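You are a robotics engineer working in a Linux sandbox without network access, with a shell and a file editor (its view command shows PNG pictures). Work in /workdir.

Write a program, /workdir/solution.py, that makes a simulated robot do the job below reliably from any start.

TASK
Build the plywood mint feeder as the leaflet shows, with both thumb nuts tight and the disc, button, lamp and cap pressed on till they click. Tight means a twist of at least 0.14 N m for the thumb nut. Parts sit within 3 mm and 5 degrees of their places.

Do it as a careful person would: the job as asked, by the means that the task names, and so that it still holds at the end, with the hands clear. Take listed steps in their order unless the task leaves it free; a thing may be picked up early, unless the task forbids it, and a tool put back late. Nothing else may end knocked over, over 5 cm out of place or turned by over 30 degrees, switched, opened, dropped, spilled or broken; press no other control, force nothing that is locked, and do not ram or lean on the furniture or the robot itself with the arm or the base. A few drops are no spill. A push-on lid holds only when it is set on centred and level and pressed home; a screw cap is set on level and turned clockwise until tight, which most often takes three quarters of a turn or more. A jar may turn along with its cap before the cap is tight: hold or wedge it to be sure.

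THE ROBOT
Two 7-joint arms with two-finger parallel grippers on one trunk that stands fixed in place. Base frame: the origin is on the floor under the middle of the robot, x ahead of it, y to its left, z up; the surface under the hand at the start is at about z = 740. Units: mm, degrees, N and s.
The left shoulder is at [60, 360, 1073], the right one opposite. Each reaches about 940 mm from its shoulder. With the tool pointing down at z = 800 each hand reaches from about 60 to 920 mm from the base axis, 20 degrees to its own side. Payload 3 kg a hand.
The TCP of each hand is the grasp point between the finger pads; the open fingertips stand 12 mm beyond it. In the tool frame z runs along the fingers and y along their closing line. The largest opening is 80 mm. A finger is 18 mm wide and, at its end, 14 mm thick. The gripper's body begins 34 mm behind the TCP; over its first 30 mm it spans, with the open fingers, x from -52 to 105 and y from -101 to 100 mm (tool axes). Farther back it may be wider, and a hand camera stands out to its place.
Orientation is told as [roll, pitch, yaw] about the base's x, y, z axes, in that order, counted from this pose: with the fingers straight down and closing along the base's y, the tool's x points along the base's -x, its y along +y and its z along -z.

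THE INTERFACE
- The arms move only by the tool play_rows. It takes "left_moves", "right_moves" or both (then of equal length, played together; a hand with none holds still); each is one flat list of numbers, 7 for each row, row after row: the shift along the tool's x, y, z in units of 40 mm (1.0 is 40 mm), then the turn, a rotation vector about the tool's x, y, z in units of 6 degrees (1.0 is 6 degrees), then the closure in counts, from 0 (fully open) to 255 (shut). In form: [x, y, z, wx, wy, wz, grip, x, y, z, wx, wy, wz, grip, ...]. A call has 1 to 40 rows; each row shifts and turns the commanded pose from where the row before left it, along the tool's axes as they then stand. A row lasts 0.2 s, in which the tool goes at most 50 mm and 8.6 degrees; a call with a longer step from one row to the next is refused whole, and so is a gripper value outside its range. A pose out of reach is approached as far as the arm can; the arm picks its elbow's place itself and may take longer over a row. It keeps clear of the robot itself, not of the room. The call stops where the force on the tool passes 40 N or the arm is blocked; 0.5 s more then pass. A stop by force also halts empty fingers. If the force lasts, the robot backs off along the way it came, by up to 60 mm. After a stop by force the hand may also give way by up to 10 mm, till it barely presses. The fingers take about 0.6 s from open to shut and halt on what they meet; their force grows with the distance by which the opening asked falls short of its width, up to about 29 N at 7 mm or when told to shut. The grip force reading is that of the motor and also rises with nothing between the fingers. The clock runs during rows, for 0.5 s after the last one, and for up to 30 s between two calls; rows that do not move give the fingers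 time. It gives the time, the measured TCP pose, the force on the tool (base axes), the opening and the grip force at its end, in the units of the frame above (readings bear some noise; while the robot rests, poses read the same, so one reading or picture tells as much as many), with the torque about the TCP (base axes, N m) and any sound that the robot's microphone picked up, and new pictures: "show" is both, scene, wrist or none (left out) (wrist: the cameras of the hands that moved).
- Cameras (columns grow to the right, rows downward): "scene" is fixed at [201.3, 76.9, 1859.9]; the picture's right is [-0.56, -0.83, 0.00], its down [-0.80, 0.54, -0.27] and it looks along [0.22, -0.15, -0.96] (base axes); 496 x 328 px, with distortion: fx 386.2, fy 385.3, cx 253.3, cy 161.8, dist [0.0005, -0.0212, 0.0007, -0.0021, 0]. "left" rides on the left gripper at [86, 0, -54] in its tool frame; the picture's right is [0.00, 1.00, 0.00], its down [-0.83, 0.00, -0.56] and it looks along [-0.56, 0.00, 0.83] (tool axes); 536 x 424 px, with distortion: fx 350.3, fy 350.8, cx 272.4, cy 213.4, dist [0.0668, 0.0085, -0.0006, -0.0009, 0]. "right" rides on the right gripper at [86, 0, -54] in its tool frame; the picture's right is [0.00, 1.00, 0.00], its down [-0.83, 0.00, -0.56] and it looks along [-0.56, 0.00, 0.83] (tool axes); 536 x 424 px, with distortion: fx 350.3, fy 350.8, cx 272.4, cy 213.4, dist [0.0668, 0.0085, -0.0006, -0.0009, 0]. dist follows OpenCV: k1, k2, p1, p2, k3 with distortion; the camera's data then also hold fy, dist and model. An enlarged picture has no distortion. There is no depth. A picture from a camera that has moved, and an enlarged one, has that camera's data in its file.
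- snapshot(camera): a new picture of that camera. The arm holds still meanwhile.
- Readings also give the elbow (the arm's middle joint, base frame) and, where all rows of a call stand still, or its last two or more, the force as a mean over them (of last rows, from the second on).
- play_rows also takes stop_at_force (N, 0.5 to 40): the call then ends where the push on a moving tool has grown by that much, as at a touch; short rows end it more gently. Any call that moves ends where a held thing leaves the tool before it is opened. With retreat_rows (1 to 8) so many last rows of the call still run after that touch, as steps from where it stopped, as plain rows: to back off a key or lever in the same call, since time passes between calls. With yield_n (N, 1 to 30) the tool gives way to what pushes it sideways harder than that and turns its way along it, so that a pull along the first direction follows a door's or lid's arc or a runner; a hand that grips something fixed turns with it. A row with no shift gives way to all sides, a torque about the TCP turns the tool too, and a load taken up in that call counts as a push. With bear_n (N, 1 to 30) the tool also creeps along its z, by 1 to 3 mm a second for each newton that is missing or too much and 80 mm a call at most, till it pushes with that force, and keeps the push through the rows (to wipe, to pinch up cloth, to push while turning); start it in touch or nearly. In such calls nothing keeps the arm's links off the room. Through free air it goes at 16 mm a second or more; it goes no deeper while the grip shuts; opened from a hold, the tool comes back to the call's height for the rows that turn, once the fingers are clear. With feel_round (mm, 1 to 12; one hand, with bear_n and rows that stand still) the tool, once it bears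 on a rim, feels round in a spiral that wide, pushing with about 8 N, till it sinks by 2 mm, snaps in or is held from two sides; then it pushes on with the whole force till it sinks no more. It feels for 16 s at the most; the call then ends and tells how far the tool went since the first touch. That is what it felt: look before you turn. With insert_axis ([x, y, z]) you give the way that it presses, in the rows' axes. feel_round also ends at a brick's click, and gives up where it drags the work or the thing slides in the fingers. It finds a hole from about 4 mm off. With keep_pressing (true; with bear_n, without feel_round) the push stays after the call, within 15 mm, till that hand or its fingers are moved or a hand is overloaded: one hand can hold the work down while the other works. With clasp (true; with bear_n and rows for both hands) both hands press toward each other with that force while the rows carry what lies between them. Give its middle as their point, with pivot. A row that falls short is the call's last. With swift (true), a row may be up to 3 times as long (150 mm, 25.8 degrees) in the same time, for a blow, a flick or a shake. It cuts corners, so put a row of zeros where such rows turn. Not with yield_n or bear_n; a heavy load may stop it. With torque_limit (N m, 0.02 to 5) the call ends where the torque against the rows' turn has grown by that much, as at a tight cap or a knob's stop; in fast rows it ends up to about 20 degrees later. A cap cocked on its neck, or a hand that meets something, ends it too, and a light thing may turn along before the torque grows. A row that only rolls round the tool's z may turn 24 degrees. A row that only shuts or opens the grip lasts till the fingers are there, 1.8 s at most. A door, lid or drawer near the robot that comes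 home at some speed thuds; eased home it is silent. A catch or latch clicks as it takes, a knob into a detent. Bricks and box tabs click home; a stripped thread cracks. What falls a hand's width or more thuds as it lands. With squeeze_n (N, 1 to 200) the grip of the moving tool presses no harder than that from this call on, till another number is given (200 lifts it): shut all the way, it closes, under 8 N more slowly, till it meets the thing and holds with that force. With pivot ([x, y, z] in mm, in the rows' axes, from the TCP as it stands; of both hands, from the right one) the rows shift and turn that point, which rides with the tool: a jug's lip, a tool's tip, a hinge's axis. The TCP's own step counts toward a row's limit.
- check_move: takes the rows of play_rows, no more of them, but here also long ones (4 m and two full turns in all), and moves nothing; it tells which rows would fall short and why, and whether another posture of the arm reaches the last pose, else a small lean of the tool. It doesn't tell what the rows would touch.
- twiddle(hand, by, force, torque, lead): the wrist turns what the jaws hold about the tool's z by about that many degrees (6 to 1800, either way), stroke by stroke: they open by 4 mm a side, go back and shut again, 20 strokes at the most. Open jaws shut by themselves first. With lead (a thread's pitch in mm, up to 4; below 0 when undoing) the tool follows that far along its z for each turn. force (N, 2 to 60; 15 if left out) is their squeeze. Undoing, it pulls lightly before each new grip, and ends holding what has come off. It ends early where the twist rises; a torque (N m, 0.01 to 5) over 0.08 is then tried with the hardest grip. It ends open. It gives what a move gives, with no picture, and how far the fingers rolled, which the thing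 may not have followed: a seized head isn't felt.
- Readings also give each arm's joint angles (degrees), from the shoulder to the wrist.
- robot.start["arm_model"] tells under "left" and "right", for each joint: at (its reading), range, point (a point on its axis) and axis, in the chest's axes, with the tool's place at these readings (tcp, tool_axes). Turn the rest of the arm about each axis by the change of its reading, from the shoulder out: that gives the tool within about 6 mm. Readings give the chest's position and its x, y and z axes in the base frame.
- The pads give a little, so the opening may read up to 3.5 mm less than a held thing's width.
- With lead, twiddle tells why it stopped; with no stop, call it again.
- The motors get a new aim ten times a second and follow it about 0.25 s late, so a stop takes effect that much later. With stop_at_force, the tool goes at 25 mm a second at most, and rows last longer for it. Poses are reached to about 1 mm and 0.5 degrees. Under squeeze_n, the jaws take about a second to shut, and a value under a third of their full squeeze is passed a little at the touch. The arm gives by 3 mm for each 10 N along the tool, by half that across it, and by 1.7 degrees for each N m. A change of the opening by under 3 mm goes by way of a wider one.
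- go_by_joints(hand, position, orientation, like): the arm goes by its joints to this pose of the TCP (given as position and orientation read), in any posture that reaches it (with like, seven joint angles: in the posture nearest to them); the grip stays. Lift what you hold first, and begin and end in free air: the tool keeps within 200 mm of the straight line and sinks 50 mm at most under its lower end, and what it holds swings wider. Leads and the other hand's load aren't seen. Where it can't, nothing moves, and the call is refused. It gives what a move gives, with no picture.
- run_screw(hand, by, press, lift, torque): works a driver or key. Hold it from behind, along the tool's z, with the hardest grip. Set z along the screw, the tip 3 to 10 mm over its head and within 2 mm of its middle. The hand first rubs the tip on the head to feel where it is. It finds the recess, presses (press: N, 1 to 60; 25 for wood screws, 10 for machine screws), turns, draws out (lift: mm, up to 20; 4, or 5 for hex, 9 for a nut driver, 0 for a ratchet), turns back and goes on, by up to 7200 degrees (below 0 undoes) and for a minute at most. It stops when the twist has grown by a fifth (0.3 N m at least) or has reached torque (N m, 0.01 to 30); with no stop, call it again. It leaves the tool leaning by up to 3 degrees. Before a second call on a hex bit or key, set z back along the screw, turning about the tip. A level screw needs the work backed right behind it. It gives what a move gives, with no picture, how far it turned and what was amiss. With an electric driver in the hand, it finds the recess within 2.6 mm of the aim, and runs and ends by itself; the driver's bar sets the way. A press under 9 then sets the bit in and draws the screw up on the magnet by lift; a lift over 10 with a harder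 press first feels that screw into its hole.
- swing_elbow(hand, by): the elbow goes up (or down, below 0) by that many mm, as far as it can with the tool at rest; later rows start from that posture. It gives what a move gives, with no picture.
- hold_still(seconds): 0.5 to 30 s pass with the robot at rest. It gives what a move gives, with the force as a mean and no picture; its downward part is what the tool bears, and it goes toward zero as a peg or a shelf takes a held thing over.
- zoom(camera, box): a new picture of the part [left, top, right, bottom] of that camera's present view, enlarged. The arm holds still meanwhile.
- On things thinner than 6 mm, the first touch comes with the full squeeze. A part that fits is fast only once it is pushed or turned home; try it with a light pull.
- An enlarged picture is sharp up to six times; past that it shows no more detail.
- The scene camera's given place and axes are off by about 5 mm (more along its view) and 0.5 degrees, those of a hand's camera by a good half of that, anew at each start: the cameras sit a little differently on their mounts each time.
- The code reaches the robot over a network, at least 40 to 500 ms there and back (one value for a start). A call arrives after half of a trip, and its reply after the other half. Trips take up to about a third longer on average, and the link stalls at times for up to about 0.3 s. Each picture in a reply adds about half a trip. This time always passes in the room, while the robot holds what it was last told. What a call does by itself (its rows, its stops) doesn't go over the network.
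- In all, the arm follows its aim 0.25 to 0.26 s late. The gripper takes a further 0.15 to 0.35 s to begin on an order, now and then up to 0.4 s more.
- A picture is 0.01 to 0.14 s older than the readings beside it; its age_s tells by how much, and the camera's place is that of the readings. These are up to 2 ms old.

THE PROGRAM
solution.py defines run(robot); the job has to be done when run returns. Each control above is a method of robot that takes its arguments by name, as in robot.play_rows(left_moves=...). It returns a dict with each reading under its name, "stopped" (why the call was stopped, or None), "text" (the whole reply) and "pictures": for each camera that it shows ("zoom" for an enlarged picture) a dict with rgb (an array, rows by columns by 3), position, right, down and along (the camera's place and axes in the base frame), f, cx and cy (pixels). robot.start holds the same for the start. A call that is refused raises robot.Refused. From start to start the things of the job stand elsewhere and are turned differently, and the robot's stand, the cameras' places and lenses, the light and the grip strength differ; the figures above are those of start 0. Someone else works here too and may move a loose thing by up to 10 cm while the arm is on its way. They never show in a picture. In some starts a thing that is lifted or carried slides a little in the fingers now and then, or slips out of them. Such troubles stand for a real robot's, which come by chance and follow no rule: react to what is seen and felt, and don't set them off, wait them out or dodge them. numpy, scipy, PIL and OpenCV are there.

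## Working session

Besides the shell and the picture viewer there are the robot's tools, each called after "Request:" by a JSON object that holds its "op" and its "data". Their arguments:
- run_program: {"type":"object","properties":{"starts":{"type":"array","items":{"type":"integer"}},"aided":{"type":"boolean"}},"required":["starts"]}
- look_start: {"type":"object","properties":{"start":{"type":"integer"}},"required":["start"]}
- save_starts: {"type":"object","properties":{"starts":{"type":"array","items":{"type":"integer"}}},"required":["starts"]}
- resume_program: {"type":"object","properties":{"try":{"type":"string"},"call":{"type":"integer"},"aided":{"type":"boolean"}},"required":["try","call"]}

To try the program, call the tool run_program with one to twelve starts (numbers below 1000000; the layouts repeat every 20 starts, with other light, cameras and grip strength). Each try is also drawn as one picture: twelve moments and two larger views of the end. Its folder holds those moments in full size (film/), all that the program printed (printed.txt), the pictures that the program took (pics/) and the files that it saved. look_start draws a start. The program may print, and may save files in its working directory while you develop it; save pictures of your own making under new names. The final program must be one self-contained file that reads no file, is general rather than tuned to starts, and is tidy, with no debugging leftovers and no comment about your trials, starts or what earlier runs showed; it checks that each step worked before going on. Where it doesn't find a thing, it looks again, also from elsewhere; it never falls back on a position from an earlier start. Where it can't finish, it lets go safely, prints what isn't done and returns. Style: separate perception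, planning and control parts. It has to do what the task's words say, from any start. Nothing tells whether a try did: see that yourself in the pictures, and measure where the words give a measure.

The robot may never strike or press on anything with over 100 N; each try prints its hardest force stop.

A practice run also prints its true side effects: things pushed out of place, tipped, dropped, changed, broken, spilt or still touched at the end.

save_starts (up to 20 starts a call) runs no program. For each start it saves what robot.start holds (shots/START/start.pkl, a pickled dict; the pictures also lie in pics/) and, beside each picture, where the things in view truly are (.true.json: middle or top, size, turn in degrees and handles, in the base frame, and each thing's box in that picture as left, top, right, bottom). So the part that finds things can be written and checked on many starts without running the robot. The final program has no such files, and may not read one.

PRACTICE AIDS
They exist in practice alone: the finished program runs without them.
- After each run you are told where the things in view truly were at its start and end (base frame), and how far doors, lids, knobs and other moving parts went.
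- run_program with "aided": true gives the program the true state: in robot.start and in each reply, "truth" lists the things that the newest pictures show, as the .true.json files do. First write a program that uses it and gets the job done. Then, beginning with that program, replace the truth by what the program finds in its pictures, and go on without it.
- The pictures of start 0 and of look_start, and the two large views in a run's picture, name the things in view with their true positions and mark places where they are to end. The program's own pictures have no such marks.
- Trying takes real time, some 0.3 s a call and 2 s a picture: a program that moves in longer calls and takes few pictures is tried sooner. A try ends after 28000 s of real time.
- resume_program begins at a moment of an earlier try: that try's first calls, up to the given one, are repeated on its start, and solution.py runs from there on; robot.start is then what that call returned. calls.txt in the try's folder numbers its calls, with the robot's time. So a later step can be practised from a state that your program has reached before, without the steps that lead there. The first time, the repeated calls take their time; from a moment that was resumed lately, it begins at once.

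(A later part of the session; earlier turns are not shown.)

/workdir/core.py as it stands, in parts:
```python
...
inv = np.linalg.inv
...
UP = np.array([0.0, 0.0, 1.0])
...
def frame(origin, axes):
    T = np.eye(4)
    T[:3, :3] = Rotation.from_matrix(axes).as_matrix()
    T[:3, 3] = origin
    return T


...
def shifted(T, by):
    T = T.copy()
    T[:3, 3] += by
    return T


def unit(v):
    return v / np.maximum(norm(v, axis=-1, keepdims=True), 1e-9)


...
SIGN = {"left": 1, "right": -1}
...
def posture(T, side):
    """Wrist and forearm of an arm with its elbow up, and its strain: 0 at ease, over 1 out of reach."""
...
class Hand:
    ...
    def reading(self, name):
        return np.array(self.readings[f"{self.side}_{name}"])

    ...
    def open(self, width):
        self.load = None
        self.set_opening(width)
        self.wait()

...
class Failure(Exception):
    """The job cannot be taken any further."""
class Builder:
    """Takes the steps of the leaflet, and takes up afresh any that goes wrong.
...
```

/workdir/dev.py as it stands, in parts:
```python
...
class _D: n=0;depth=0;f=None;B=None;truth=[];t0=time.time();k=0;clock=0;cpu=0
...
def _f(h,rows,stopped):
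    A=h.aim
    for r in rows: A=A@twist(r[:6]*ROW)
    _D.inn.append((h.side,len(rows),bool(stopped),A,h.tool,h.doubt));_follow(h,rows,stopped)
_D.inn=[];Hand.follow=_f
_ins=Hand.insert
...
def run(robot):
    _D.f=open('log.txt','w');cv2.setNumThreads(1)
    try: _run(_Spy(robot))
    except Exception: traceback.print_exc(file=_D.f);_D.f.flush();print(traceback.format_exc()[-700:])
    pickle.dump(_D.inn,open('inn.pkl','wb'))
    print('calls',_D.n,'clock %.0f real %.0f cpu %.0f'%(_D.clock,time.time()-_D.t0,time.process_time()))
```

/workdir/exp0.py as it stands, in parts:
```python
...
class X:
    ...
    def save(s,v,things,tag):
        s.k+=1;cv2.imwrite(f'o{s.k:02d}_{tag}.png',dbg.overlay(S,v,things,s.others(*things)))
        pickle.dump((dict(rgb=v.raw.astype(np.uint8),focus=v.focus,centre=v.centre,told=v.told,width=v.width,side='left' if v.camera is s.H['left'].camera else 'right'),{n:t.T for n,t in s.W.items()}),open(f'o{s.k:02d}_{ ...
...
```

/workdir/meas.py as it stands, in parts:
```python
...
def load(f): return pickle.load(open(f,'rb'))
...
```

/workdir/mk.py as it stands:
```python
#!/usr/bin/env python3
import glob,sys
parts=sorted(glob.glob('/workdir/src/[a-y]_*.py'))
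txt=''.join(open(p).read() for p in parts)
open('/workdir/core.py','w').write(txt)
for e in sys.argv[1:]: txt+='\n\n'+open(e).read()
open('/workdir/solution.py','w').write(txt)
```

```bash
cd /workdir && cat src/a_geometry.py src/b_models.py
```

```text
"""Builds the plywood mint feeder of the leaflet with a two-armed robot.

The file holds, in this order: geometry, models of the parts, perception, planning, control, and the job, which
ties them together.  Units are mm, degrees and N.  A pose is a 4 x 4 matrix.
"""
import collections
import contextlib
import copy
import functools
import itertools

import cv2
import numpy as np
from scipy.optimize import least_squares
from scipy.spatial import ConvexHull, cKDTree
from scipy.spatial.transform import Rotation

# ======================================================================================
# Geometry
# ======================================================================================

inv = np.linalg.inv
norm = np.linalg.norm
UP = np.array([0.0, 0.0, 1.0])


def pose(x=0.0, y=0.0, z=0.0, yaw=0.0, pitch=0.0, roll=0.0):
    T = np.eye(4)
    T[:3, :3] = Rotation.from_euler("xyz", [roll, pitch, yaw], degrees=True).as_matrix()
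    T[:3, 3] = x, y, z
    return T


def frame(origin, axes):
    T = np.eye(4)
    T[:3, :3] = Rotation.from_matrix(axes).as_matrix()
    T[:3, 3] = origin
    return T


def twist(v):
    """The pose made of a shift and a rotation vector."""
    T = np.eye(4)
    T[:3, :3] = Rotation.from_rotvec(v[3:6], degrees=True).as_matrix()
    T[:3, 3] = v[:3]
    return T


def untwist(T):
    return np.r_[T[:3, 3], Rotation.from_matrix(T[:3, :3]).as_rotvec(degrees=True)]


def apply(T, points):
    return np.asarray(points) @ T[:3, :3].T + T[:3, 3]


def shifted(T, by):
    T = T.copy()
    T[:3, 3] += by
    return T


def unit(v):
    return v / np.maximum(norm(v, axis=-1, keepdims=True), 1e-9)


def wrap(angle, period=360.0):
    return (angle + period / 2) % period - period / 2


def yaw_of(T):
    return np.degrees(np.arctan2(T[1, 0], T[0, 0]))


def tilt_of(T):
    return np.degrees(np.arccos(np.clip(T[2, 2], -1, 1)))


def circle(diameter, x=0.0, y=0.0):
    n = int(np.clip(9 * np.sqrt(diameter / 2), 12, 64))
    a = np.arange(n) * 2 * np.pi / n
    r = diameter / 2 * (1 + (np.pi / n) ** 2 / 3)
    return np.c_[x + r * np.cos(a), y + r * np.sin(a)]


def box(length, width, x=0.0, y=0.0, corner=0.0):
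    points = []
    for k, (sx, sy) in enumerate([(1, 1), (-1, 1), (-1, -1), (1, -1)]):
        for a in np.radians(90 * k + (np.arange(5) * 22.5 if corner else np.zeros(1))):
            points.append([x + sx * (length / 2 - corner) + corner * np.cos(a),
                           y + sy * (width / 2 - corner) + corner * np.sin(a)])
    return np.array(points)


def mirrored(half):
    """The outline whose right half, from the bottom to the top, is given."""
    half = np.array(half, float)
    return np.vstack([half, half[::-1] * [-1, 1]])


class Solid:
    """A prism: an outline with holes, drawn out from low to high along z of its own frame."""

    def __init__(self, outline, low, high, face, side=None, holes=(), at=np.eye(4), exact=True):
        self.low, self.high, self.at, self.exact = low, high, at, exact
        self.face, self.side = face, side or face
        self.loops = [outline] + [hole[::-1] for hole in holes]
        self.start = np.vstack(self.loops)
        run = np.vstack([np.roll(loop, -1, 0) - loop for loop in self.loops])
        self.length = norm(run, axis=1)
        self.along = unit(run)
        self.normal = self.along[:, ::-1] * [1, -1]
        first = np.cumsum([0] + [len(loop) for loop in self.loops])
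        self.before = np.concatenate([np.roll(np.arange(a, b), 1) for a, b in zip(first, first[1:])])
        self.crease = (self.along * self.along[self.before]).sum(1) < 0.8
        self.bounds = np.array([[*outline.min(0), low], [*outline.max(0), high]])

    def cast(self, origin, rays, limit):
        """Which rays hit before their limit, how far away, on which normal, and whether on a side."""
        rays = np.where(abs(rays) < 1e-7, 1e-7, rays)
        a, b = (self.bounds[0] - origin) / rays, (self.bounds[1] - origin) / rays
        near, far = np.minimum(a, b), np.maximum(a, b)
        enter, leave = near.max(1), far.min(1)
        index = np.flatnonzero((enter < leave) & (leave > 0) & (enter < limit))
        flat = rays[index, :2].astype(np.float32)
        near, far = near[index, 2:], far[index, 2:]
        slope = flat @ np.float32(self.normal.T)
        slope[slope == 0] = 1e-9
        offset = self.start - origin[:2]
        t = np.float32((offset * self.normal).sum(1)) / slope
        s = t * (flat @ np.float32(self.along.T)) - np.float32((offset * self.along).sum(1))
        crosses = (s >= 0) & (s < self.length)
        beyond = crosses & (t > near)
        on_face = (beyond.sum(1) % 2 == 1) & (near[:, 0] > 0)
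        t = np.where(beyond & (slope < 0) & (t < far) & (t > 0), t, np.inf)
        wall = t.argmin(1)
        depth = np.where(on_face, near[:, 0], t.min(1))
        normal = np.c_[self.normal[wall] * ~on_face[:, None], -np.sign(rays[index, 2]) * on_face]
        hit = depth < limit[index]
        return index[hit], depth[hit], normal[hit], ~on_face[hit]

    def rim(self, step):
        """Evenly spaced points of the loops, and the wall on which each lies."""
        ends = np.cumsum(self.length)
        s = np.arange(step / 2, ends[-1], step) if ends[-1] > step else np.zeros(1)
        wall = np.searchsorted(ends, s)
        return self.start[wall] + self.along[wall] * (s - ends[wall] + self.length[wall])[:, None], wall

    def edges(self, eye, step):
        """Points and directions of the edges and outlines that face an eye."""
        facing = ((eye[:2] - self.start) * self.normal).sum(1) > 0
        xy, wall = self.rim(step)
        points, directions = [], []
        for z, open_to_eye in ((self.low, eye[2] < self.low), (self.high, eye[2] > self.high)):
            keep = facing[wall] | open_to_eye
            points.append(np.c_[xy, np.full(len(xy), z)][keep])
            directions.append(np.c_[self.along[wall], np.zeros(len(xy))][keep])
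        upright = self.start[(facing != facing[self.before]) | (facing & self.crease)]
        for z in np.arange(self.low + step / 2, self.high - step / 4, step):
            points.append(np.c_[upright, np.full(len(upright), z)])
            directions.append(np.tile(UP, (len(upright), 1)))
        return np.vstack(points), np.vstack(directions)

    def surface(self, step):
        """Points all over the surface, their normals, and whether they lie on a side."""
        low, high = self.bounds
        xs, ys, zs = (np.linspace(a, b, 2 * max(1, round((b - a) / step)) + 1)[1::2] for a, b in zip(low, high))
        grid = np.array(list(itertools.product(xs, ys)))
        grid = grid[self.holds(np.c_[grid, np.full(len(grid), zs[0])])]
        xy, wall = self.rim(step)
        points = [np.c_[grid, np.full(len(grid), z)] for z in (self.low, self.high)]
        normals = [np.tile(sign * UP, (len(grid), 1)) for sign in (-1, 1)]
        points += [np.c_[xy, np.full(len(xy), z)] for z in zs]
        normals += [np.c_[self.normal[wall], np.zeros(len(xy))]] * len(zs)
        points = np.vstack(points)
        return points, np.vstack(normals), np.arange(len(points)) >= 2 * len(grid)

    def areas(self, side):
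        """The share of the surface that each point of the surface stands for."""
        faces = (self.start * self.normal).sum(1) @ self.length
        sides = self.length.sum() * (self.high - self.low)
        return np.where(side, sides / max(side.sum(), 1), faces / max((~side).sum(), 1))

    def holds(self, points):
        offset = points[:, None, :2] - self.start
        run = self.along * self.length[:, None]
        spans = (offset[..., 1] > 0) != (offset[..., 1] > run[:, 1])
        crossings = spans & (((offset * self.normal).sum(2) < 0) == (run[:, 1] > 0))
        return (crossings.sum(1) % 2 == 1) & (points[:, 2] > self.low) & (points[:, 2] < self.high)

    def cloud(self, step):
        """Points on the surface and on its rims."""
        xy = np.vstack([self.rim(step / 2)[0], self.start[self.crease]])
        return np.vstack([self.surface(step)[0]] + [np.c_[xy, np.full(len(xy), z)] for z in (self.low, self.high)])


# ======================================================================================
# Models of the parts, of the fixtures and of the hand
# ======================================================================================

# Colours of level surfaces once a picture is balanced on the table, and the share that upright ones keep.
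COLOURS = {
    "table": ((68, 86, 104), 0.5),
    "wood": ((153, 128, 88), 0.54),
    "cut": ((64, 50, 37), 0.65),
    "white": ((155, 150, 141), 0.6),
    "paper": ((148, 145, 136), 1.0),
    "clear": ((100, 108, 114), 0.82),
    "black": ((42, 43, 45), 0.5),
    "grey": ((72, 73, 75), 0.45),
    "rack": ((48, 47, 47), 0.58),
    "steel": ((143, 138, 128), 0.65),
    "brass": ((150, 122, 50), 0.5),
    "blue": ((47, 56, 97), 0.62),
    "circuit": ((38, 66, 45), 0.5),
    "red": ((133, 48, 41), 0.58),
    "green": ((48, 103, 56), 0.65),
    "orange": ((163, 93, 40), 0.55),
    "slate": ((36, 44, 52), 0.5),
    "label": ((48, 53, 58), 0.5),
    "print": ((82, 86, 88), 0.5),
    "shade": ((30, 34, 40), 0.8),
    "hand": ((25, 25, 25), 0.8),
}
MATERIAL = {name: k for k, name in enumerate(COLOURS)}
ALONG_X = frame((0, 0, 0), [[0, 0, 1], [1, 0, 0], [0, 1, 0]])
ALONG_Y = frame((0, 0, 0), [[1, 0, 0], [0, 0, -1], [0, 1, 0]])
LEAN = 27
SLOTS = [(x, y) for x in (-1, 1) for y in (-1, 1)]
PINS = [(30 * x, 13.5 * y) for x, y in SLOTS]
STUDS = [(26, -57), (26, 57)]


def ring(outer, inner, low, high, material, x=0.0, y=0.0, exact=True):
    holes = [circle(inner, x, y)] if inner else []
    return Solid(circle(outer, x, y), low, high, material, holes=holes, exact=exact)


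def block(length, width, low, high, material, x=0.0, y=0.0, exact=True):
    return Solid(box(length, width, x, y), low, high, material, exact=exact)


def plywood(outline, low, high, holes=(), at=np.eye(4)):
    return Solid(outline, low, high, "wood", "cut", holes, at)


def base_solids():
    slots = [box(6.4, 20.4, 50 * x, 36 * y) for x, y in SLOTS]
    return [plywood(box(210, 150, corner=6), 0, 7, slots),
            plywood(box(210, 150, corner=6), 7, 12, slots + [circle(53.1, -10, -36), box(27.6, 49.7, -78, 0)]),
            *[ring(6, 0, 12, 17, "brass", x, y + 34, False) for x, y in PINS],
            *[ring(2.6, 0, 17, 22, "brass", x, y + 34, False) for x, y in PINS]]


def deck_solids():
    holes = [box(6.4, 16.4, 50 * x, 32 * y) for x, y in SLOTS]
    holes += [circle(15.4, -10, 0), circle(24.5, -10, -36), circle(16.6, 73, -22), circle(16.6, 73, 22)]
    return [plywood(box(180, 144, corner=6), 0, 6, holes),
            ring(26.8, 17.7, 6, 6.3, "red", 73, -22), ring(26.8, 17.7, 6, 6.3, "green", 73, 22),
            *[ring(4.7, 0, 6, 45.2, "steel", x, y) for x, y in STUDS]]


def wall_solids():
    half = [(26, 9), (26, 0), (46, 0), (46, 9), (67, 9), (67, 86), (65, 88), (59, 88), (57.3, 86), (57.3, 73),
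            (50.8, 73), (50.8, 86), (49, 88), (17, 88), (15.3, 86), (15.3, 70)]
    return [plywood(mirrored(half), -3, 3, [circle(30, 0, 40.5)], ALONG_X),
            *[block(5, 15, 88, 94, "wood", 0, y, False) for y in (-32, 32)]]


def brace_solids():
    half = [(46.75, 0), (46.75, 15), (53.25, 15), (53.25, 0), (65, 0), (65, 30)]
    return [plywood(mirrored(half), -3, 3, at=ALONG_Y)]


def plate_solids():
    half = [(46.5, -21), (46.5, -15), (62, -15), (62, 15), (46.5, 15), (46.5, 21)]
    return [plywood(mirrored(half), 0, 6, [box(41, 21)])]


def board_solids():
    return [Solid(box(68, 46), 0, 1.6, "circuit", holes=[circle(3.2, x, y) for x, y in PINS]),
            block(15.8, 11.8, 1.6, 12, "steel", -28, 0), block(33.9, 8.5, 1.6, 5.6, "black", 10.1, -7.2),
            *[block(45.8, 2.6, 1.6, 9.8, "black", 2.2, y) for y in (-21, 21)],
            block(9.5, 4, 1.6, 6, "steel", -7, 6.6, False),
            *[ring(5.5, 0, 1.6, 8.7, "steel", x, 7.5, False) for x in (8, 16.6)]]


def battery_solids():
    return [Solid(box(26, 17.4, 0, 8.7, 1.5), -22.5, 19.3, "slate", at=ALONG_Y),
            Solid(box(45, 17.4, 1.5, 8.7, 1.5), -11.5, 11.5, "slate", at=ALONG_X),
            block(25.3, 8.8, 17, 17.5, "white", 0, -16.3), block(24, 34, 17, 17.5, "label", 0, 5.1, False),
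            block(19, 9.5, 17.5, 17.6, "print", 0, 9, False),
            *[Solid(circle(size, x, 8.7), 20.5, 24.1, "steel", at=ALONG_Y) for size, x in ((7.6, 6.4), (6, -6.4))]]


def knob_solids(colour):
    return [ring(13.5, 0, 0, 1.3, "black", exact=False), ring(15.6, 0, 1.3, 18, "black"),
            ring(19.6, 0, 18, 20.9, "steel")] + {
        "red": [ring(15.8, 0, 20.9, 31.2, colour)],
        "green": [ring(15.8, 0, 20.9, 27.5, colour), ring(10, 0, 27.5, 32, colour, exact=False)]}[colour]


def riser_solids(spacing, length, height):
    return [block(spacing - 8, 12, 0, 4, "grey"),
            *[block(8, length, 0, height, "grey", sign * spacing / 2) for sign in (-1, 1)],
            *[ring(6, 0, 4, 4.5, "steel", sign * (spacing / 2 - 10), exact=False) for sign in (-1, 1)]]


SOLIDS = {
    "base": base_solids(),
    "deck": deck_solids(),
    "wall": wall_solids(),
    "brace": brace_solids(),
    "plate": plate_solids(),
    "board": board_solids(),
    "button": knob_solids("red"),
    "lamp": knob_solids("green"),
    "dish": [ring(51.8, 0, 0, 3.2, "white"), ring(51.8, 45.9, 3.2, 20.1, "white")],
    "battery": battery_solids(),
    "servo": [block(39.2, 19.6, 0, 37.3, "blue"), block(52.9, 18.8, 26.6, 29.2, "blue"),
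              ring(12.2, 0, 37.3, 41.8, "blue", -10), ring(5.7, 0, 41.8, 52, "brass", -10)],
    "disc": [plywood(circle(103.9), 0, 5, [circle(23.7, 36)]), ring(21.9, 0, 5, 16.9, "white")],
    "spacer": [ring(12.9, 5.8, 0, 25, "black")],
    "bridge": [plywood(box(40, 138, corner=3), 0, 6, [circle(28.7)] + [circle(5.7, 0, y) for _, y in STUDS])],
    "nut": [ring(12, 5.7, 0, 4, "brass", exact=False), ring(19.6, 5.7, 4, 14, "brass")],
    "tube": [ring(27.9, 25, 0, 85, "clear"), ring(34.9, 27.9, 24.4, 29.2, "white")],
    "cap": [ring(33.9, 28.5, 0, 8, "orange"), ring(33.9, 0, 8, 11.9, "orange")],
    "leaflet": [Solid(box(3, 420, 1.5), 0, 300, "paper", at=pose(z=1, pitch=LEAN)), block(190, 420, 0, 2, "paper", 95)],
    "wall rack": [Solid(box(84, 119, corner=3), 0, 12, "rack")],
    "brace rack": [Solid(box(145, 74, corner=4), 0, 12, "rack")],
    "board riser": riser_solids(36, 34, 10),
    "plate riser": riser_solids(70, 34, 16),
    "deck riser": riser_solids(70, 100, 22),
    "bump": [block(18, 14, 0, 1, "hand", exact=False)],
    "holder": [Solid(box(74, 124, corner=3), 0, 30, "grey",
                     holes=[box(21.5, 41.5, 0, 25), circle(17, -22, -35), circle(17, 22, -35)]),
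               block(70, 120, 0, 3.4, "shade", exact=False), block(74, 90, 0, 5, "grey", 0, -107),
               *[ring(5, 0, 5, 13, "grey", 22 * x, -110 + 21 * y, False) for x, y in SLOTS]],
}

FURNITURE = ("leaflet", "holder", "base", "board riser")
ROUND = ("dish", "button", "lamp", "spacer", "nut", "tube", "cap")
FLAT_SIDED = ("battery", "board", "plate", "bridge")
TWO_FOLD = ("wall", "brace", "plate", "bridge", "board riser")
# Parts that stand only in a rack, and parts that are the same upside down, with their heights.
RACKED = ("wall", "brace")
REVERSIBLE = {"plate": 6, "bridge": 6, "spacer": 25}
# The heights of the racks and risers on which the kit holds some of its parts.
STANDS = {"wall": 3, "brace": 3, "board": 10, "plate": 16, "bridge": 16, "deck": 22}
# The riser under each flat part, and how it is turned against the part.
RISERS = {"board": ("board riser", 0), "plate": ("plate riser", 0), "bridge": ("plate riser", 90),
          "deck": ("deck riser", 0)}
# The ways in which a part can rest other than upright, as pitch and roll.
TUMBLED = {
    "dish": [(0, 180)],
    "battery": [(90, 0), (-90, 0), (0, 180)],
    "wall": [(90, 0)],
    "brace": [(0, 90)],
    "servo": [(0, 90), (0, -90)],
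    "button": [(0, 85), (0, 180)],
    "lamp": [(0, 85)],
    "disc": [(0, 163)],
    "spacer": [(0, 90)],
    "nut": [(0, 90), (0, 180)],
    "tube": [(0, 94), (0, 180)],
    "cap": [(0, 90), (0, 180)],
}


# What stands on the table, from the large to the small, which is the order in which it is looked for.
KIT = {"leaflet": 1, "base": 1, "deck": 1, "holder": 1, "wall": 2, "disc": 1, "bridge": 1, "plate": 1, "brace": 2,
       "board": 1, "dish": 1, "cap": 1, "servo": 1, "tube": 1, "battery": 1, "nut": 2, "button": 1, "lamp": 1,
       "spacer": 2}


class Step:
    """A step of the leaflet.

    The part has its seat on the base and is located by its mate.  It goes in by the depth called entry, on the
    way perhaps past a ledge, is pushed with the given forces if it has to be, and ends at rest, with a click or
    screwed down.
    """

    def __init__(self, kind, seat, mate, entry, end="rest", pushes=(8, 12), ledge=None):
        self.kind, self.seat, self.mate = kind, pose(*seat), mate
        self.entry, self.end, self.pushes, self.ledge = entry, end, pushes, ledge
        self.turns = range(0, 360, 30 if kind in ROUND else 180 if kind in TWO_FOLD else 360)


STEPS = [
    Step("dish", (-10, -36, 7), "base", 5),
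    Step("battery", (-78, 0, 7), "base", 5),
    Step("board", (0, 34, 17), "base", 5),
    *[Step("wall", (x, 0, 3.5), "base", 9) for x in (50, -50)],
    *[Step("brace", (0, y, 61.5), "base", 30, pushes=(6, 8), ledge=15) for y in (54, -54)],
    Step("plate", (0, 0, 73.5), "base", 18),
    Step("servo", (0, 0, 53), "plate", 27, pushes=(6, 8)),
    Step("deck", (0, 0, 91.7), "base", 6),
    Step("button", (73, -22, 79.8), "deck", 18, "click", (6, 8)),
    Step("lamp", (73, 22, 79.8), "deck", 18, "click", (6, 8)),
    Step("disc", (-10, 0, 98.5), "servo", 8, "click", (8, 14, 20)),
    *[Step("spacer", (x, y, 97.7), "deck", 39) for x, y in STUDS],
    Step("bridge", (26, 0, 122.5), "deck", 14),
    *[Step("nut", (x, y, 128.5), "deck", 9, "screw", (8,)) for x, y in STUDS],
    Step("tube", (26, 0, 104), "bridge", 25, pushes=(6, 8)),
    Step("cap", (26, 0, 181), "tube", 10, "click", (8, 14, 20)),
]
# How far above its seat a nut rests on the start of its thread.
THREAD = 4.8


def rests(kind):
    return [pose(pitch=pitch, roll=roll) for pitch, roll in [(0, 0), *TUMBLED.get(kind, ())]]


class Thing:
    """A part or a fixture, and where it is believed to be."""

    clouds = {}

    def __init__(self, kind, T, solids=None):
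        self.kind, self.T = kind, T
        self.solids = solids or SOLIDS[kind]
        self.radius = max(norm(abs(solid.bounds).max(0)) + norm(solid.at[:3, 3]) for solid in self.solids)

    @property
    def shape(self):
        """Points on the surface, in the thing's own frame."""
        if self.kind not in self.clouds:
            self.clouds[self.kind] = np.vstack([apply(solid.at, solid.cloud(4.0)) for solid in self.solids])
        return self.clouds[self.kind]

    @property
    def cloud(self):
        return apply(self.T, self.shape)

    @property
    def middle(self):
        cloud = self.cloud
        return (cloud.min(0) + cloud.max(0)) / 2

    @property
    def bulk(self):
        """About the area that the thing shows from any side."""
        return np.prod(np.ptp(self.shape, axis=0)) ** (2 / 3)

    @property
    def upright(self):
        return tilt_of(self.T) < 20


def joined(things):
    """One rigid thing made of several, with the kind and the pose of the first."""
    solids = []
    for thing in things:
        for solid in map(copy.copy, thing.solids):
            solid.at = inv(things[0].T) @ thing.T @ solid.at
            solids.append(solid)
    return Thing(things[0].kind, things[0].T, solids)


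def hand_model(tool, width):
    """The fingers, for what they hide from the hand's camera."""
    solids = []
    for sign in (-1, 1):
        solids.append(block(19, 15, -7, 12.5, "hand", 0, sign * (width / 2 + 7), False))
        solids.append(block(23, 28, -40, -5, "hand", 0, sign * (width / 2 + 13.5), False))
    return Thing("hand", tool, solids)
```

```bash
cd /workdir && cat > t54.py <<'E'
from vw import *
import json,pickle
def tool_from(path):
    d=json.load(open(path));C=frame(d['position'],np.c_[d['right'],d['down'],d['along']])
    M=frame([86,0,-54],np.c_[[0,1,0],[-.83,0,-.56],[-.56,0,.83]])
    return C@inv(M)
def info(T,side):
    w,f,s=posture(T,side);fl=T[:3,3]-207*T[:3,2];back=unit(w-fl);ax=np.cross(T[:3,2],back)*SIGN[side]
    return w,ax,f,s
if __name__=='__main__':
  for n in '296_right 303_zoom 309_zoom 329_zoom'.split():
    T=tool_from('runs/028_start126/pics/%s.json'%n)
    for dz in (0,-55):
        w,ax,f,s=info(shifted(T,dz*UP),'right');print(n,dz,T[:3,3].round(),'z',T[:3,2].round(2),'wrist',w.round(),'ax',ax.round(2),'fore',f.round(2),round(s,2))
  print('--- lowest bulge points in logged runs')
  out=[]
  for f in sorted(glob.glob('runs/02[2-7]*/inn.pkl')):
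    best={}
    for side,n,st,A,T,_ in pickle.load(open(f,'rb')):
        if T[2,3]>900 or T[2,2]<-.9: continue
        w,ax,fo,s=info(T,side)
        for sg in (1,-1):
            p=w+sg*85*ax
            if p[2]<best.get(sg,(9999,))[0]: best[sg]=(round(p[2]),side,p.round(),T[:3,2].round(2))
    for sg,b in best.items(): out.append((b[0],sg,f.split('/')[1],b[1:]))
  for o in sorted(out,key=lambda o:o[0])[:30]: print(o)
E
python3 t54.py
```

```text
296_right 0 [ 616. -352.  816.] z [-0.48  0.17 -0.86] wrist [ 638. -379. 1039.] ax [-0.15 -0.98 -0.11] fore [ 0.67 -0.02 -0.74] 0
296_right -55 [ 616. -352.  816.] z [-0.48  0.17 -0.86] wrist [ 639. -378.  984.] ax [-0.16 -0.98 -0.1 ] fore [ 0.6  -0.02 -0.8 ] 0
303_zoom 0 [ 599. -512.  818.] z [ 0.01 -0.82 -0.58] wrist [ 545. -384.  995.] ax [ 0.81 -0.34  0.49] fore [ 0.46 -0.02 -0.89] 0
303_zoom -55 [ 599. -512.  818.] z [ 0.01 -0.82 -0.58] wrist [ 551. -386.  943.] ax [ 0.85 -0.3   0.43] fore [ 0.39 -0.02 -0.92] 0
309_zoom 0 [ 615. -354.  811.] z [-0.46  0.16 -0.87] wrist [ 633. -379. 1034.] ax [-0.15 -0.98 -0.1 ] fore [ 0.65 -0.02 -0.76] 0
309_zoom -55 [ 615. -354.  811.] z [-0.46  0.16 -0.87] wrist [ 633. -378.  979.] ax [-0.16 -0.98 -0.09] fore [ 0.59 -0.02 -0.81] 0
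329_zoom 0 [ 594. -523.  818.] z [ 0.71  0.41 -0.58] wrist [ 460. -544.  997.] ax [-0.69  0.56 -0.45] fore [ 0.35 -0.16 -0.92] 0
329_zoom -55 [ 594. -523.  818.] z [ 0.71  0.41 -0.58] wrist [ 466. -550.  946.] ax [-0.67  0.64 -0.38] fore [ 0.29 -0.13 -0.95] 0
--- lowest bulge points in logged runs
(892, 1, '022_start63', ('right', array([ 571., -640.,  892.]), array([-0.01,  0.87, -0.5 ])))
(905, -1, '024_start46', ('right', array([ 481., -356.,  905.]), array([-0.  , -0.83, -0.55])))
(905, 1, '026_start94', ('right', array([ 442., -350.,  905.]), array([ 0.39,  0.31, -0.87])))
(905, 1, '027_start114', ('right', array([ 442., -350.,  905.]), array([ 0.39,  0.3 , -0.87])))
(907, 1, '024_start54', ('right', array([ 441., -351.,  907.]), array([ 0.39,  0.31, -0.87])))
(908, -1, '026_start86', ('right', array([ 483., -358.,  908.]), array([ 0.  , -0.82, -0.57])))
(908, -1, '027_start105', ('right', array([ 375., -254.,  908.]), array([-0.  , -0.92, -0.39])))
(908, 1, '027_start109', ('right', array([ 426., -662.,  908.]), array([ 0.01,  0.9 , -0.44])))
(912, 1, '026_start89', ('right', array([ 426., -656.,  912.]), array([-0.  ,  0.86, -0.51])))
(913, 1, '025_start49', ('right', array([ 428., -654.,  913.]), array([-0.01,  0.86, -0.51])))
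(914, -1, '025_start87', ('left', array([ 425., -169.,  914.]), array([ 0.4 ,  0.29, -0.87])))
(923, -1, '027_start109', ('left', array([315., 133., 923.]), array([ 0.49, -0.11, -0.86])))
(926, -1, '025_start49', ('left', array([311., 133., 926.]), array([ 0.49, -0.1 , -0.86])))
(926, -1, '026_start89', ('left', array([302., 124., 926.]), array([ 0.49, -0.08, -0.87])))
(927, 1, '027_start101', ('right', array([ 294., -512.,  927.]), array([ 0.74,  0.45, -0.5 ])))
(930, 1, '026_start81', ('right', array([ 293., -508.,  930.]), array([ 0.75,  0.44, -0.5 ])))
(933, -1, '026_start85', ('right', array([ 371., -282.,  933.]), array([-0.  , -0.82, -0.57])))
(939, 1, '027_start105', ('right', array([ 412., -407.,  939.]), array([ 0.11,  0.49, -0.87])))
(940, 1, '026_start85', ('right', array([ 414., -411.,  940.]), array([ 0.1 ,  0.49, -0.87])))
(959, 1, '025_start48', ('left', array([540.,  -1., 959.]), array([-0.48, -0.15, -0.86])))
(963, -1, '027_start101', ('right', array([ 397., -643.,  963.]), array([ 0.74,  0.45, -0.5 ])))
(966, -1, '026_start81', ('right', array([ 393., -641.,  966.]), array([ 0.75,  0.44, -0.5 ])))
(971, 1, '024_start46', ('right', array([ 623., -463.,  971.]), array([-0.47,  0.16, -0.87])))
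(971, -1, '025_start48', ('left', array([169.,  -8., 971.]), array([ 0.09,  0.49, -0.87])))
(972, 1, '026_start86', ('right', array([ 623., -464.,  972.]), array([-0.47,  0.17, -0.86])))
(973, 1, '022_start73', ('left', array([633.,  59., 973.]), array([-0.5 , -0.01, -0.87])))
(983, -1, '026_start94', ('right', array([ 642., -412.,  983.]), array([-0.36,  0.62, -0.7 ])))
(984, -1, '027_start114', ('right', array([ 643., -415.,  984.]), array([-0.36,  0.63, -0.69])))
(985, -1, '022_start63', ('right', array([ 702., -585.,  985.]), array([-0.01,  0.87, -0.5 ])))
(985, -1, '024_start54', ('right', array([ 642., -412.,  985.]), array([-0.36,  0.62, -0.7 ])))
```

```bash
cd /workdir && python3 - <<'E'
from PIL import Image
import glob
fs=sorted(glob.glob('runs/028_start126/film/*.png'))
ims=[Image.open(f).convert('RGB') for f in (fs[0],fs[2],fs[4],fs[5],fs[6],fs[8])]
w,h=ims[0].size
M=Image.new('RGB',(w*3,h*2))
for i,m in enumerate(ims): M.paste(m,(w*(i%3),h*(i//3)))
M.save('v/a.png');print(M.size)
E
```

```text
(1920, 800)
```

View /workdir/v/a.png

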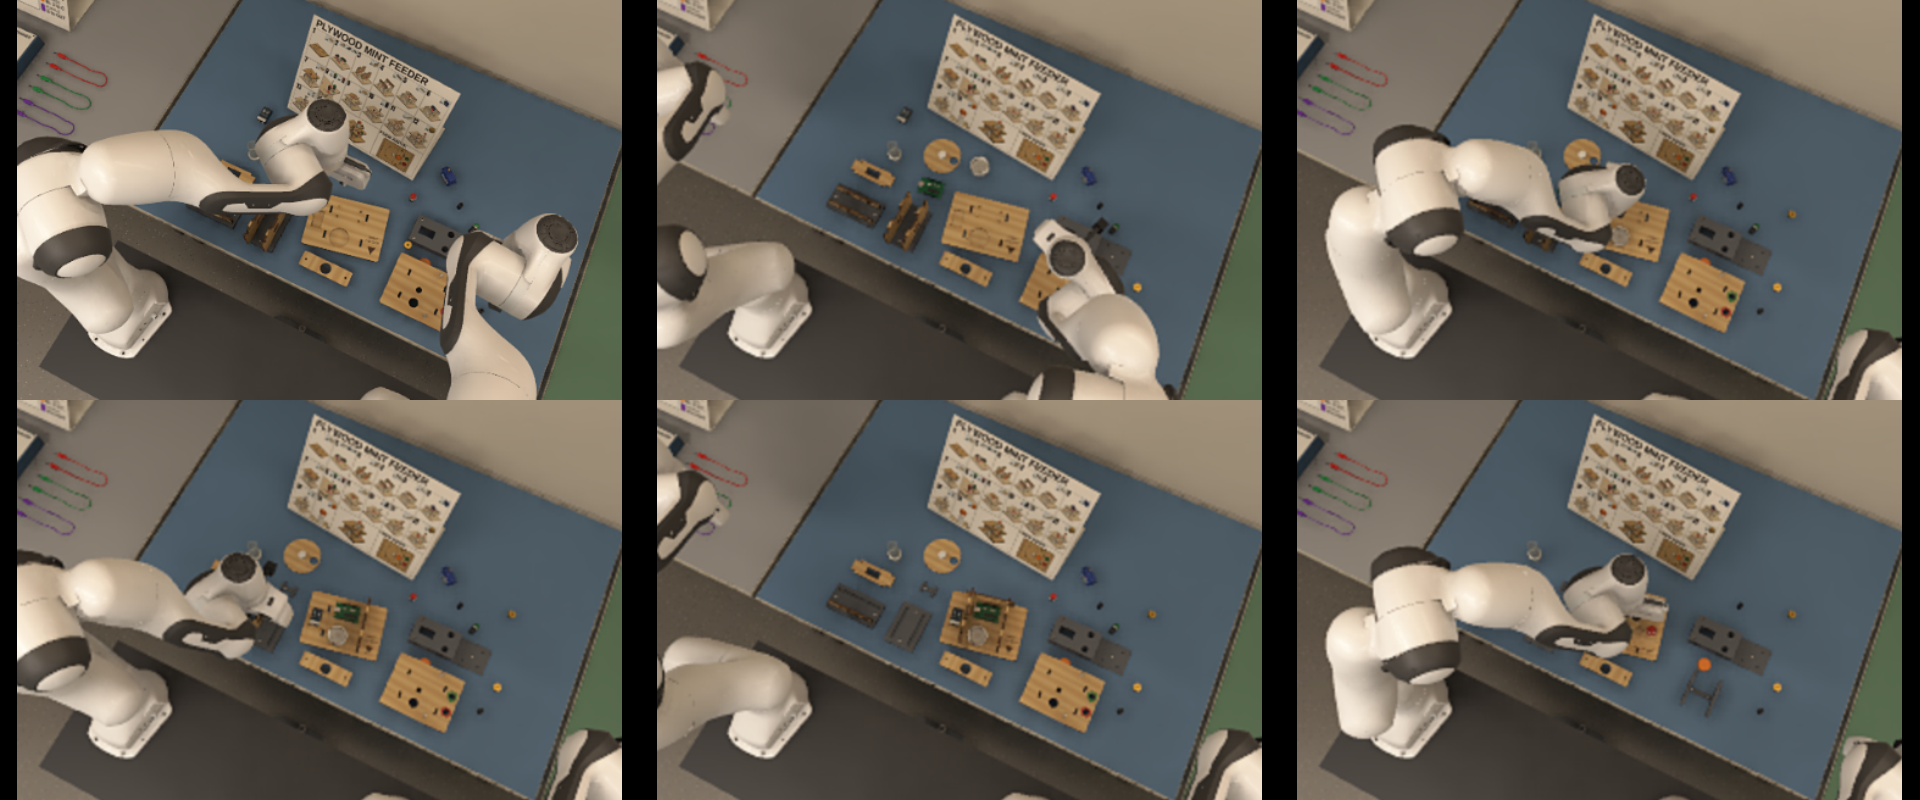

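```bash
cd /workdir && python3 - <<'E'
s=open('dev.py').read()
if '_D.post' not in s:
    s=s.replace("_D.inn.append((h.side,len(rows),bool(stopped),A,h.tool,h.doubt));","_D.inn.append((h.side,len(rows),bool(stopped),A,h.tool,h.doubt));_D.post.append((_D.n,h.side,h.tool,h.reading('joint angles'),h.reading('elbow')));")
    s=s.replace("_D.inn=[];","_D.inn=[];_D.post=[];")
    s=s.replace("    pickle.dump(_D.inn,open('inn.pkl','wb'))","    pickle.dump(_D.inn,open('inn.pkl','wb'));pickle.dump((robot.start['arm_model'],_D.post),open('post.pkl','wb'))")
    open('dev.py','w').write(s)
open('stop1.py','w').write('''_att=Builder.attempt
def _a2(b,step):
    if step.kind=='disc': raise Failure('dev stop')
    return _att(b,step)
Builder.attempt=_a2
''')
E
python3 mk.py dev.py stop1.py && python3 -c "import solution"
```

```text
(no output)
```

Request:
{"op": "run_program", "data": {"starts": [126,106,125,129]}}

```text
start 126: the program ran to its end; ended at 681 s after 304 calls; force stops 0; side effects: none; picture: runs/029_start126/film.png
truly, at the start (base frame, mm): feeder base middle [462.0, -38.0, 751.0], turned -79.0 degrees; side wall middle [370.0, 175.0, 790.0], turned -90.0 degrees; cross brace middle [338.0, 305.0, 758.0], turned -90.0 degrees; side wall middle [370.0, 125.0, 790.0], turned -90.0 degrees; servo plate middle [460.0, 305.0, 759.0], turned -90.0 degrees; controller board middle [494.0, 145.0, 756.0], turned -82.0 degrees; block battery middle [659.0, 314.0, 749.0], turned -93.0 degrees; catch dish middle [611.0, 52.0, 750.0], turned -167.0 degrees; hopper bridge middle [332.0, -40.0, 759.0], turned 0.0 degrees; feeder deck middle [385.0, -290.0, 785.0], turned -90.0 degrees; servo middle [712.0, -233.0, 766.0], turned -130.0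 degrees; spacer middle [408.0, -444.0, 752.0], turned -21.0 degrees; spacer middle [650.0, -294.0, 752.0], turned -144.0 degrees; hopper tube middle [535.0, 277.0, 782.0], turned 170.0 degrees; start button middle [613.0, -168.0, 756.0], turned 171.0 degrees; pilot lamp middle [607.0, -352.0, 749.0], turned 91.0 degrees
truly, at the end (base frame, mm): feeder base middle [462.0, -37.0, 751.0], turned -79.0 degrees; side wall middle [472.0, -86.0, 791.0], turned -79.0 degrees; cross brace middle [410.0, -48.0, 817.0], turned -79.0 degrees; side wall middle [453.0, 12.0, 791.0], turned -79.0 degrees; cross brace middle [516.0, -27.0, 817.0], turned -79.0 degrees; servo plate middle [463.0, -38.0, 817.0], turned -79.0 degrees; controller board middle [495.0, -30.0, 763.0], turned -79.0 degrees; block battery middle [448.0, 40.0, 756.0], turned -78.0 degrees; catch dish middle [425.0, -34.0, 757.0], turned 139.0 degrees; hopper bridge middle [332.0, -40.0, 759.0], turned 0.0 degrees; feeder deck middle [463.0, -37.0, 855.0], turned -79.0 degrees; servo middle [463.0, -38.0, 819.0], turned -78.0 degrees; spacer middle [408.0, -444.0, 752.0], turned -21.0 degrees; spacer middle [650.0, -294.0, 752.0], turned -144.0 degrees; hopper tube middle [535.0, 277.0, 782.0], turned 170.0 degrees; start button middle [456.0, -113.0, 836.0], turned 161.0 degrees
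Taking up the lamp again: stopped in row 6 (right hand): the arm was blocked (forearm on something outside); the commanded pose is now the measured one.
Stopped: dev stop.  Not done: disc, spacer, spacer, bridge, nut, nut, tube, cap.
calls 304 clock 681 real 752 cpu 63

start 106: the program ran to its end; ended at 529 s after 260 calls; force stops 0; side effects: none; picture: runs/029_start106/film.png
truly, at the start (base frame, mm): feeder base middle [462.0, -38.0, 751.0], turned -79.0 degrees; side wall middle [370.0, 175.0, 790.0], turned -90.0 degrees; cross brace middle [338.0, 305.0, 758.0], turned -90.0 degrees; side wall middle [370.0, 125.0, 790.0], turned -90.0 degrees; cross brace middle [382.0, 305.0, 758.0], turned -90.0 degrees; servo plate middle [460.0, 305.0, 759.0], turned -90.0 degrees; controller board middle [494.0, 145.0, 756.0], turned -82.0 degrees; block battery middle [659.0, 314.0, 749.0], turned -93.0 degrees; catch dish middle [611.0, 52.0, 750.0], turned -167.0 degrees; hopper bridge middle [332.0, -40.0, 759.0], turned 0.0 degrees; feeder deck middle [385.0, -290.0, 785.0], turned -90.0 degrees; servo middle [712.0, -233.0, 766.0], turned -130.0 degrees; spacer middle [408.0, -444.0, 752.0], turned -21.0 degrees; spacer middle [650.0, -294.0, 752.0], turned -144.0 degrees; hopper tube middle [535.0, 277.0, 782.0], turned 170.0 degrees; start button middle [613.0, -168.0, 756.0], turned 171.0 degrees
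truly, at the end (base frame, mm): feeder base middle [462.0, -38.0, 751.0], turned -79.0 degrees; side wall middle [452.0, 11.0, 791.0], turned 101.0 degrees; cross brace middle [409.0, -48.0, 817.0], turned -78.0 degrees; side wall middle [472.0, -87.0, 791.0], turned -79.0 degrees; cross brace middle [515.0, -27.0, 817.0], turned -79.0 degrees; servo plate middle [462.0, -37.0, 817.0], turned -79.0 degrees; controller board middle [495.0, -30.0, 763.0], turned -79.0 degrees; block battery middle [446.0, 39.0, 756.0], turned -79.0 degrees; catch dish middle [424.0, -35.0, 757.0], turned 153.0 degrees; hopper bridge middle [332.0, -40.0, 759.0], turned 0.0 degrees; feeder deck middle [462.0, -37.0, 855.0], turned -78.0 degrees; servo middle [463.0, -38.0, 819.0], turned -79.0 degrees; spacer middle [408.0, -444.0, 752.0], turned -21.0 degrees; spacer middle [650.0, -294.0, 752.0], turned -144.0 degrees; hopper tube middle [535.0, 277.0, 782.0], turned 170.0 degrees; start button middle [455.0, -113.0, 836.0], turned 112.0 degrees
Stopped: dev stop.  Not done: disc, spacer, spacer, bridge, nut, nut, tube, cap.
calls 260 clock 529 real 623 cpu 60

start 125: the program ran to its end; ended at 623 s after 301 calls; force stops 0; side effects: none; picture: runs/029_start125/film.png
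truly, at the start (base frame, mm): feeder base middle [463.0, 76.0, 751.0], turned -90.0 degrees; side wall middle [370.0, 275.0, 790.0], turned -90.0 degrees; cross brace middle [338.0, 405.0, 758.0], turned -90.0 degrees; side wall middle [370.0, 225.0, 790.0], turned -90.0 degrees; cross brace middle [382.0, 405.0, 758.0], turned -90.0 degrees; servo plate middle [460.0, 405.0, 759.0], turned -90.0 degrees; controller board middle [493.0, 251.0, 756.0], turned -90.0 degrees; block battery middle [567.0, 389.0, 749.0], turned -128.0 degrees; catch dish middle [686.0, 373.0, 750.0], turned 81.0 degrees; hopper bridge middle [332.0, 60.0, 759.0], turned 0.0 degrees; feeder deck middle [385.0, -190.0, 785.0], turned -90.0 degrees; servo middle [720.0, -347.0, 766.0], turned -133.0 degrees; spacer middle [686.0, -210.0, 752.0], turned -43.0 degrees; spacer middle [583.0, -210.0, 752.0], turned -120.0 degrees; hopper tube middle [593.0, 71.0, 782.0], turned -76.0 degrees; start button middle [402.0, -70.0, 756.0], turned -77.0 degrees
truly, at the end (base frame, mm): feeder base middle [463.0, 75.0, 751.0], turned -90.0 degrees; side wall middle [463.0, 125.0, 791.0], turned -90.0 degrees; cross brace middle [409.0, 75.0, 817.0], turned -90.0 degrees; side wall middle [463.0, 25.0, 791.0], turned -90.0 degrees; cross brace middle [517.0, 76.0, 817.0], turned -90.0 degrees; servo plate middle [463.0, 75.0, 817.0], turned -90.0 degrees; controller board middle [497.0, 76.0, 763.0], turned -90.0 degrees; block battery middle [459.0, 153.0, 756.0], turned -90.0 degrees; catch dish middle [428.0, 85.0, 757.0], turned -180.0 degrees; hopper bridge middle [332.0, 60.0, 759.0], turned 0.0 degrees; feeder deck middle [463.0, 75.0, 855.0], turned -90.0 degrees; spacer middle [686.0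, -210.0, 752.0], turned -43.0 degrees; spacer middle [583.0, -210.0, 752.0], turned -120.0 degrees; hopper tube middle [593.0, 71.0, 782.0], turned -76.0 degrees; start button middle [441.0, 2.0, 836.0], turned -23.0 degrees; pilot lamp middle [485.0, 2.0, 836.0], turned -47.0 degrees
Taking up the lamp again: the lamp does not lie as it was first seen.
Stopped: dev stop.  Not done: disc, spacer, spacer, bridge, nut, nut, tube, cap.
calls 301 clock 623 real 695 cpu 58

start 129: the program ran to its end; ended at 717 s after 277 calls; force stops 0; side effects: none; picture: runs/029_start129/film.png
truly, at the start (base frame, mm): feeder base middle [529.0, 27.0, 751.0], turned -94.0 degrees; side wall middle [420.0, 225.0, 790.0], turned -90.0 degrees; cross brace middle [388.0, 355.0, 758.0], turned -90.0 degrees; side wall middle [420.0, 175.0, 790.0], turned -90.0 degrees; cross brace middle [432.0, 355.0, 758.0], turned -90.0 degrees; servo plate middle [510.0, 355.0, 759.0], turned -90.0 degrees; controller board middle [536.0, 196.0, 756.0], turned -87.0 degrees; block battery middle [710.0, 367.0, 749.0], turned -75.0 degrees; catch dish middle [673.0, 78.0, 750.0], turned -87.0 degrees; hopper bridge middle [382.0, 10.0, 759.0], turned 0.0 degrees; feeder deck middle [435.0, -240.0, 785.0], turned -90.0 degrees; servo middle [553.0, -411.0, 750.0], turned 173.0 degrees; spacer middle [538.0, -157.0, 752.0], turned 45.0 degrees; spacer middle [425.0, -11.0, 752.0], turned 91.0 degrees; hopper tube middle [649.0, -87.0, 782.0], turned 15.0 degrees; start button middle [384.0, -100.0, 756.0], turned 31.0 degrees
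truly, at the end (base frame, mm): feeder base middle [528.0, 27.0, 751.0], turned -94.0 degrees; side wall middle [525.0, -23.0, 791.0], turned -94.0 degrees; cross brace middle [475.0, 31.0, 817.0], turned -94.0 degrees; side wall middle [532.0, 77.0, 791.0], turned -94.0 degrees; cross brace middle [582.0, 23.0, 817.0], turned -94.0 degrees; servo plate middle [529.0, 27.0, 817.0], turned -94.0 degrees; controller board middle [562.0, 26.0, 763.0], turned -94.0 degrees; block battery middle [535.0, 105.0, 756.0], turned -95.0 degrees; catch dish middle [494.0, 40.0, 757.0], turned -45.0 degrees; hopper bridge middle [382.0, 10.0, 759.0], turned 0.0 degrees; feeder deck middle [435.0, -240.0, 785.0], turned -90.0 degrees; servo middle [528.0, 26.0, 819.0], turned -94.0 degrees; spacer middle [419.0, -429.0, 752.0], turned -141.0 degrees; spacer middle [425.0, -11.0, 752.0], turned 91.0 degrees; hopper tube middle [649.0, -87.0, 782.0], turned 15.0 degrees; start button middle [384.0, -100.0, 756.0], turned 31.0 degrees
Taking up the servo again: the servo has left the right hand.
Stopped: the servo is not to be found.  Not done: servo, deck, button, lamp, disc, spacer, spacer, bridge, nut, nut, tube, cap.
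calls 277 clock 717 real 785 cpu 81
```

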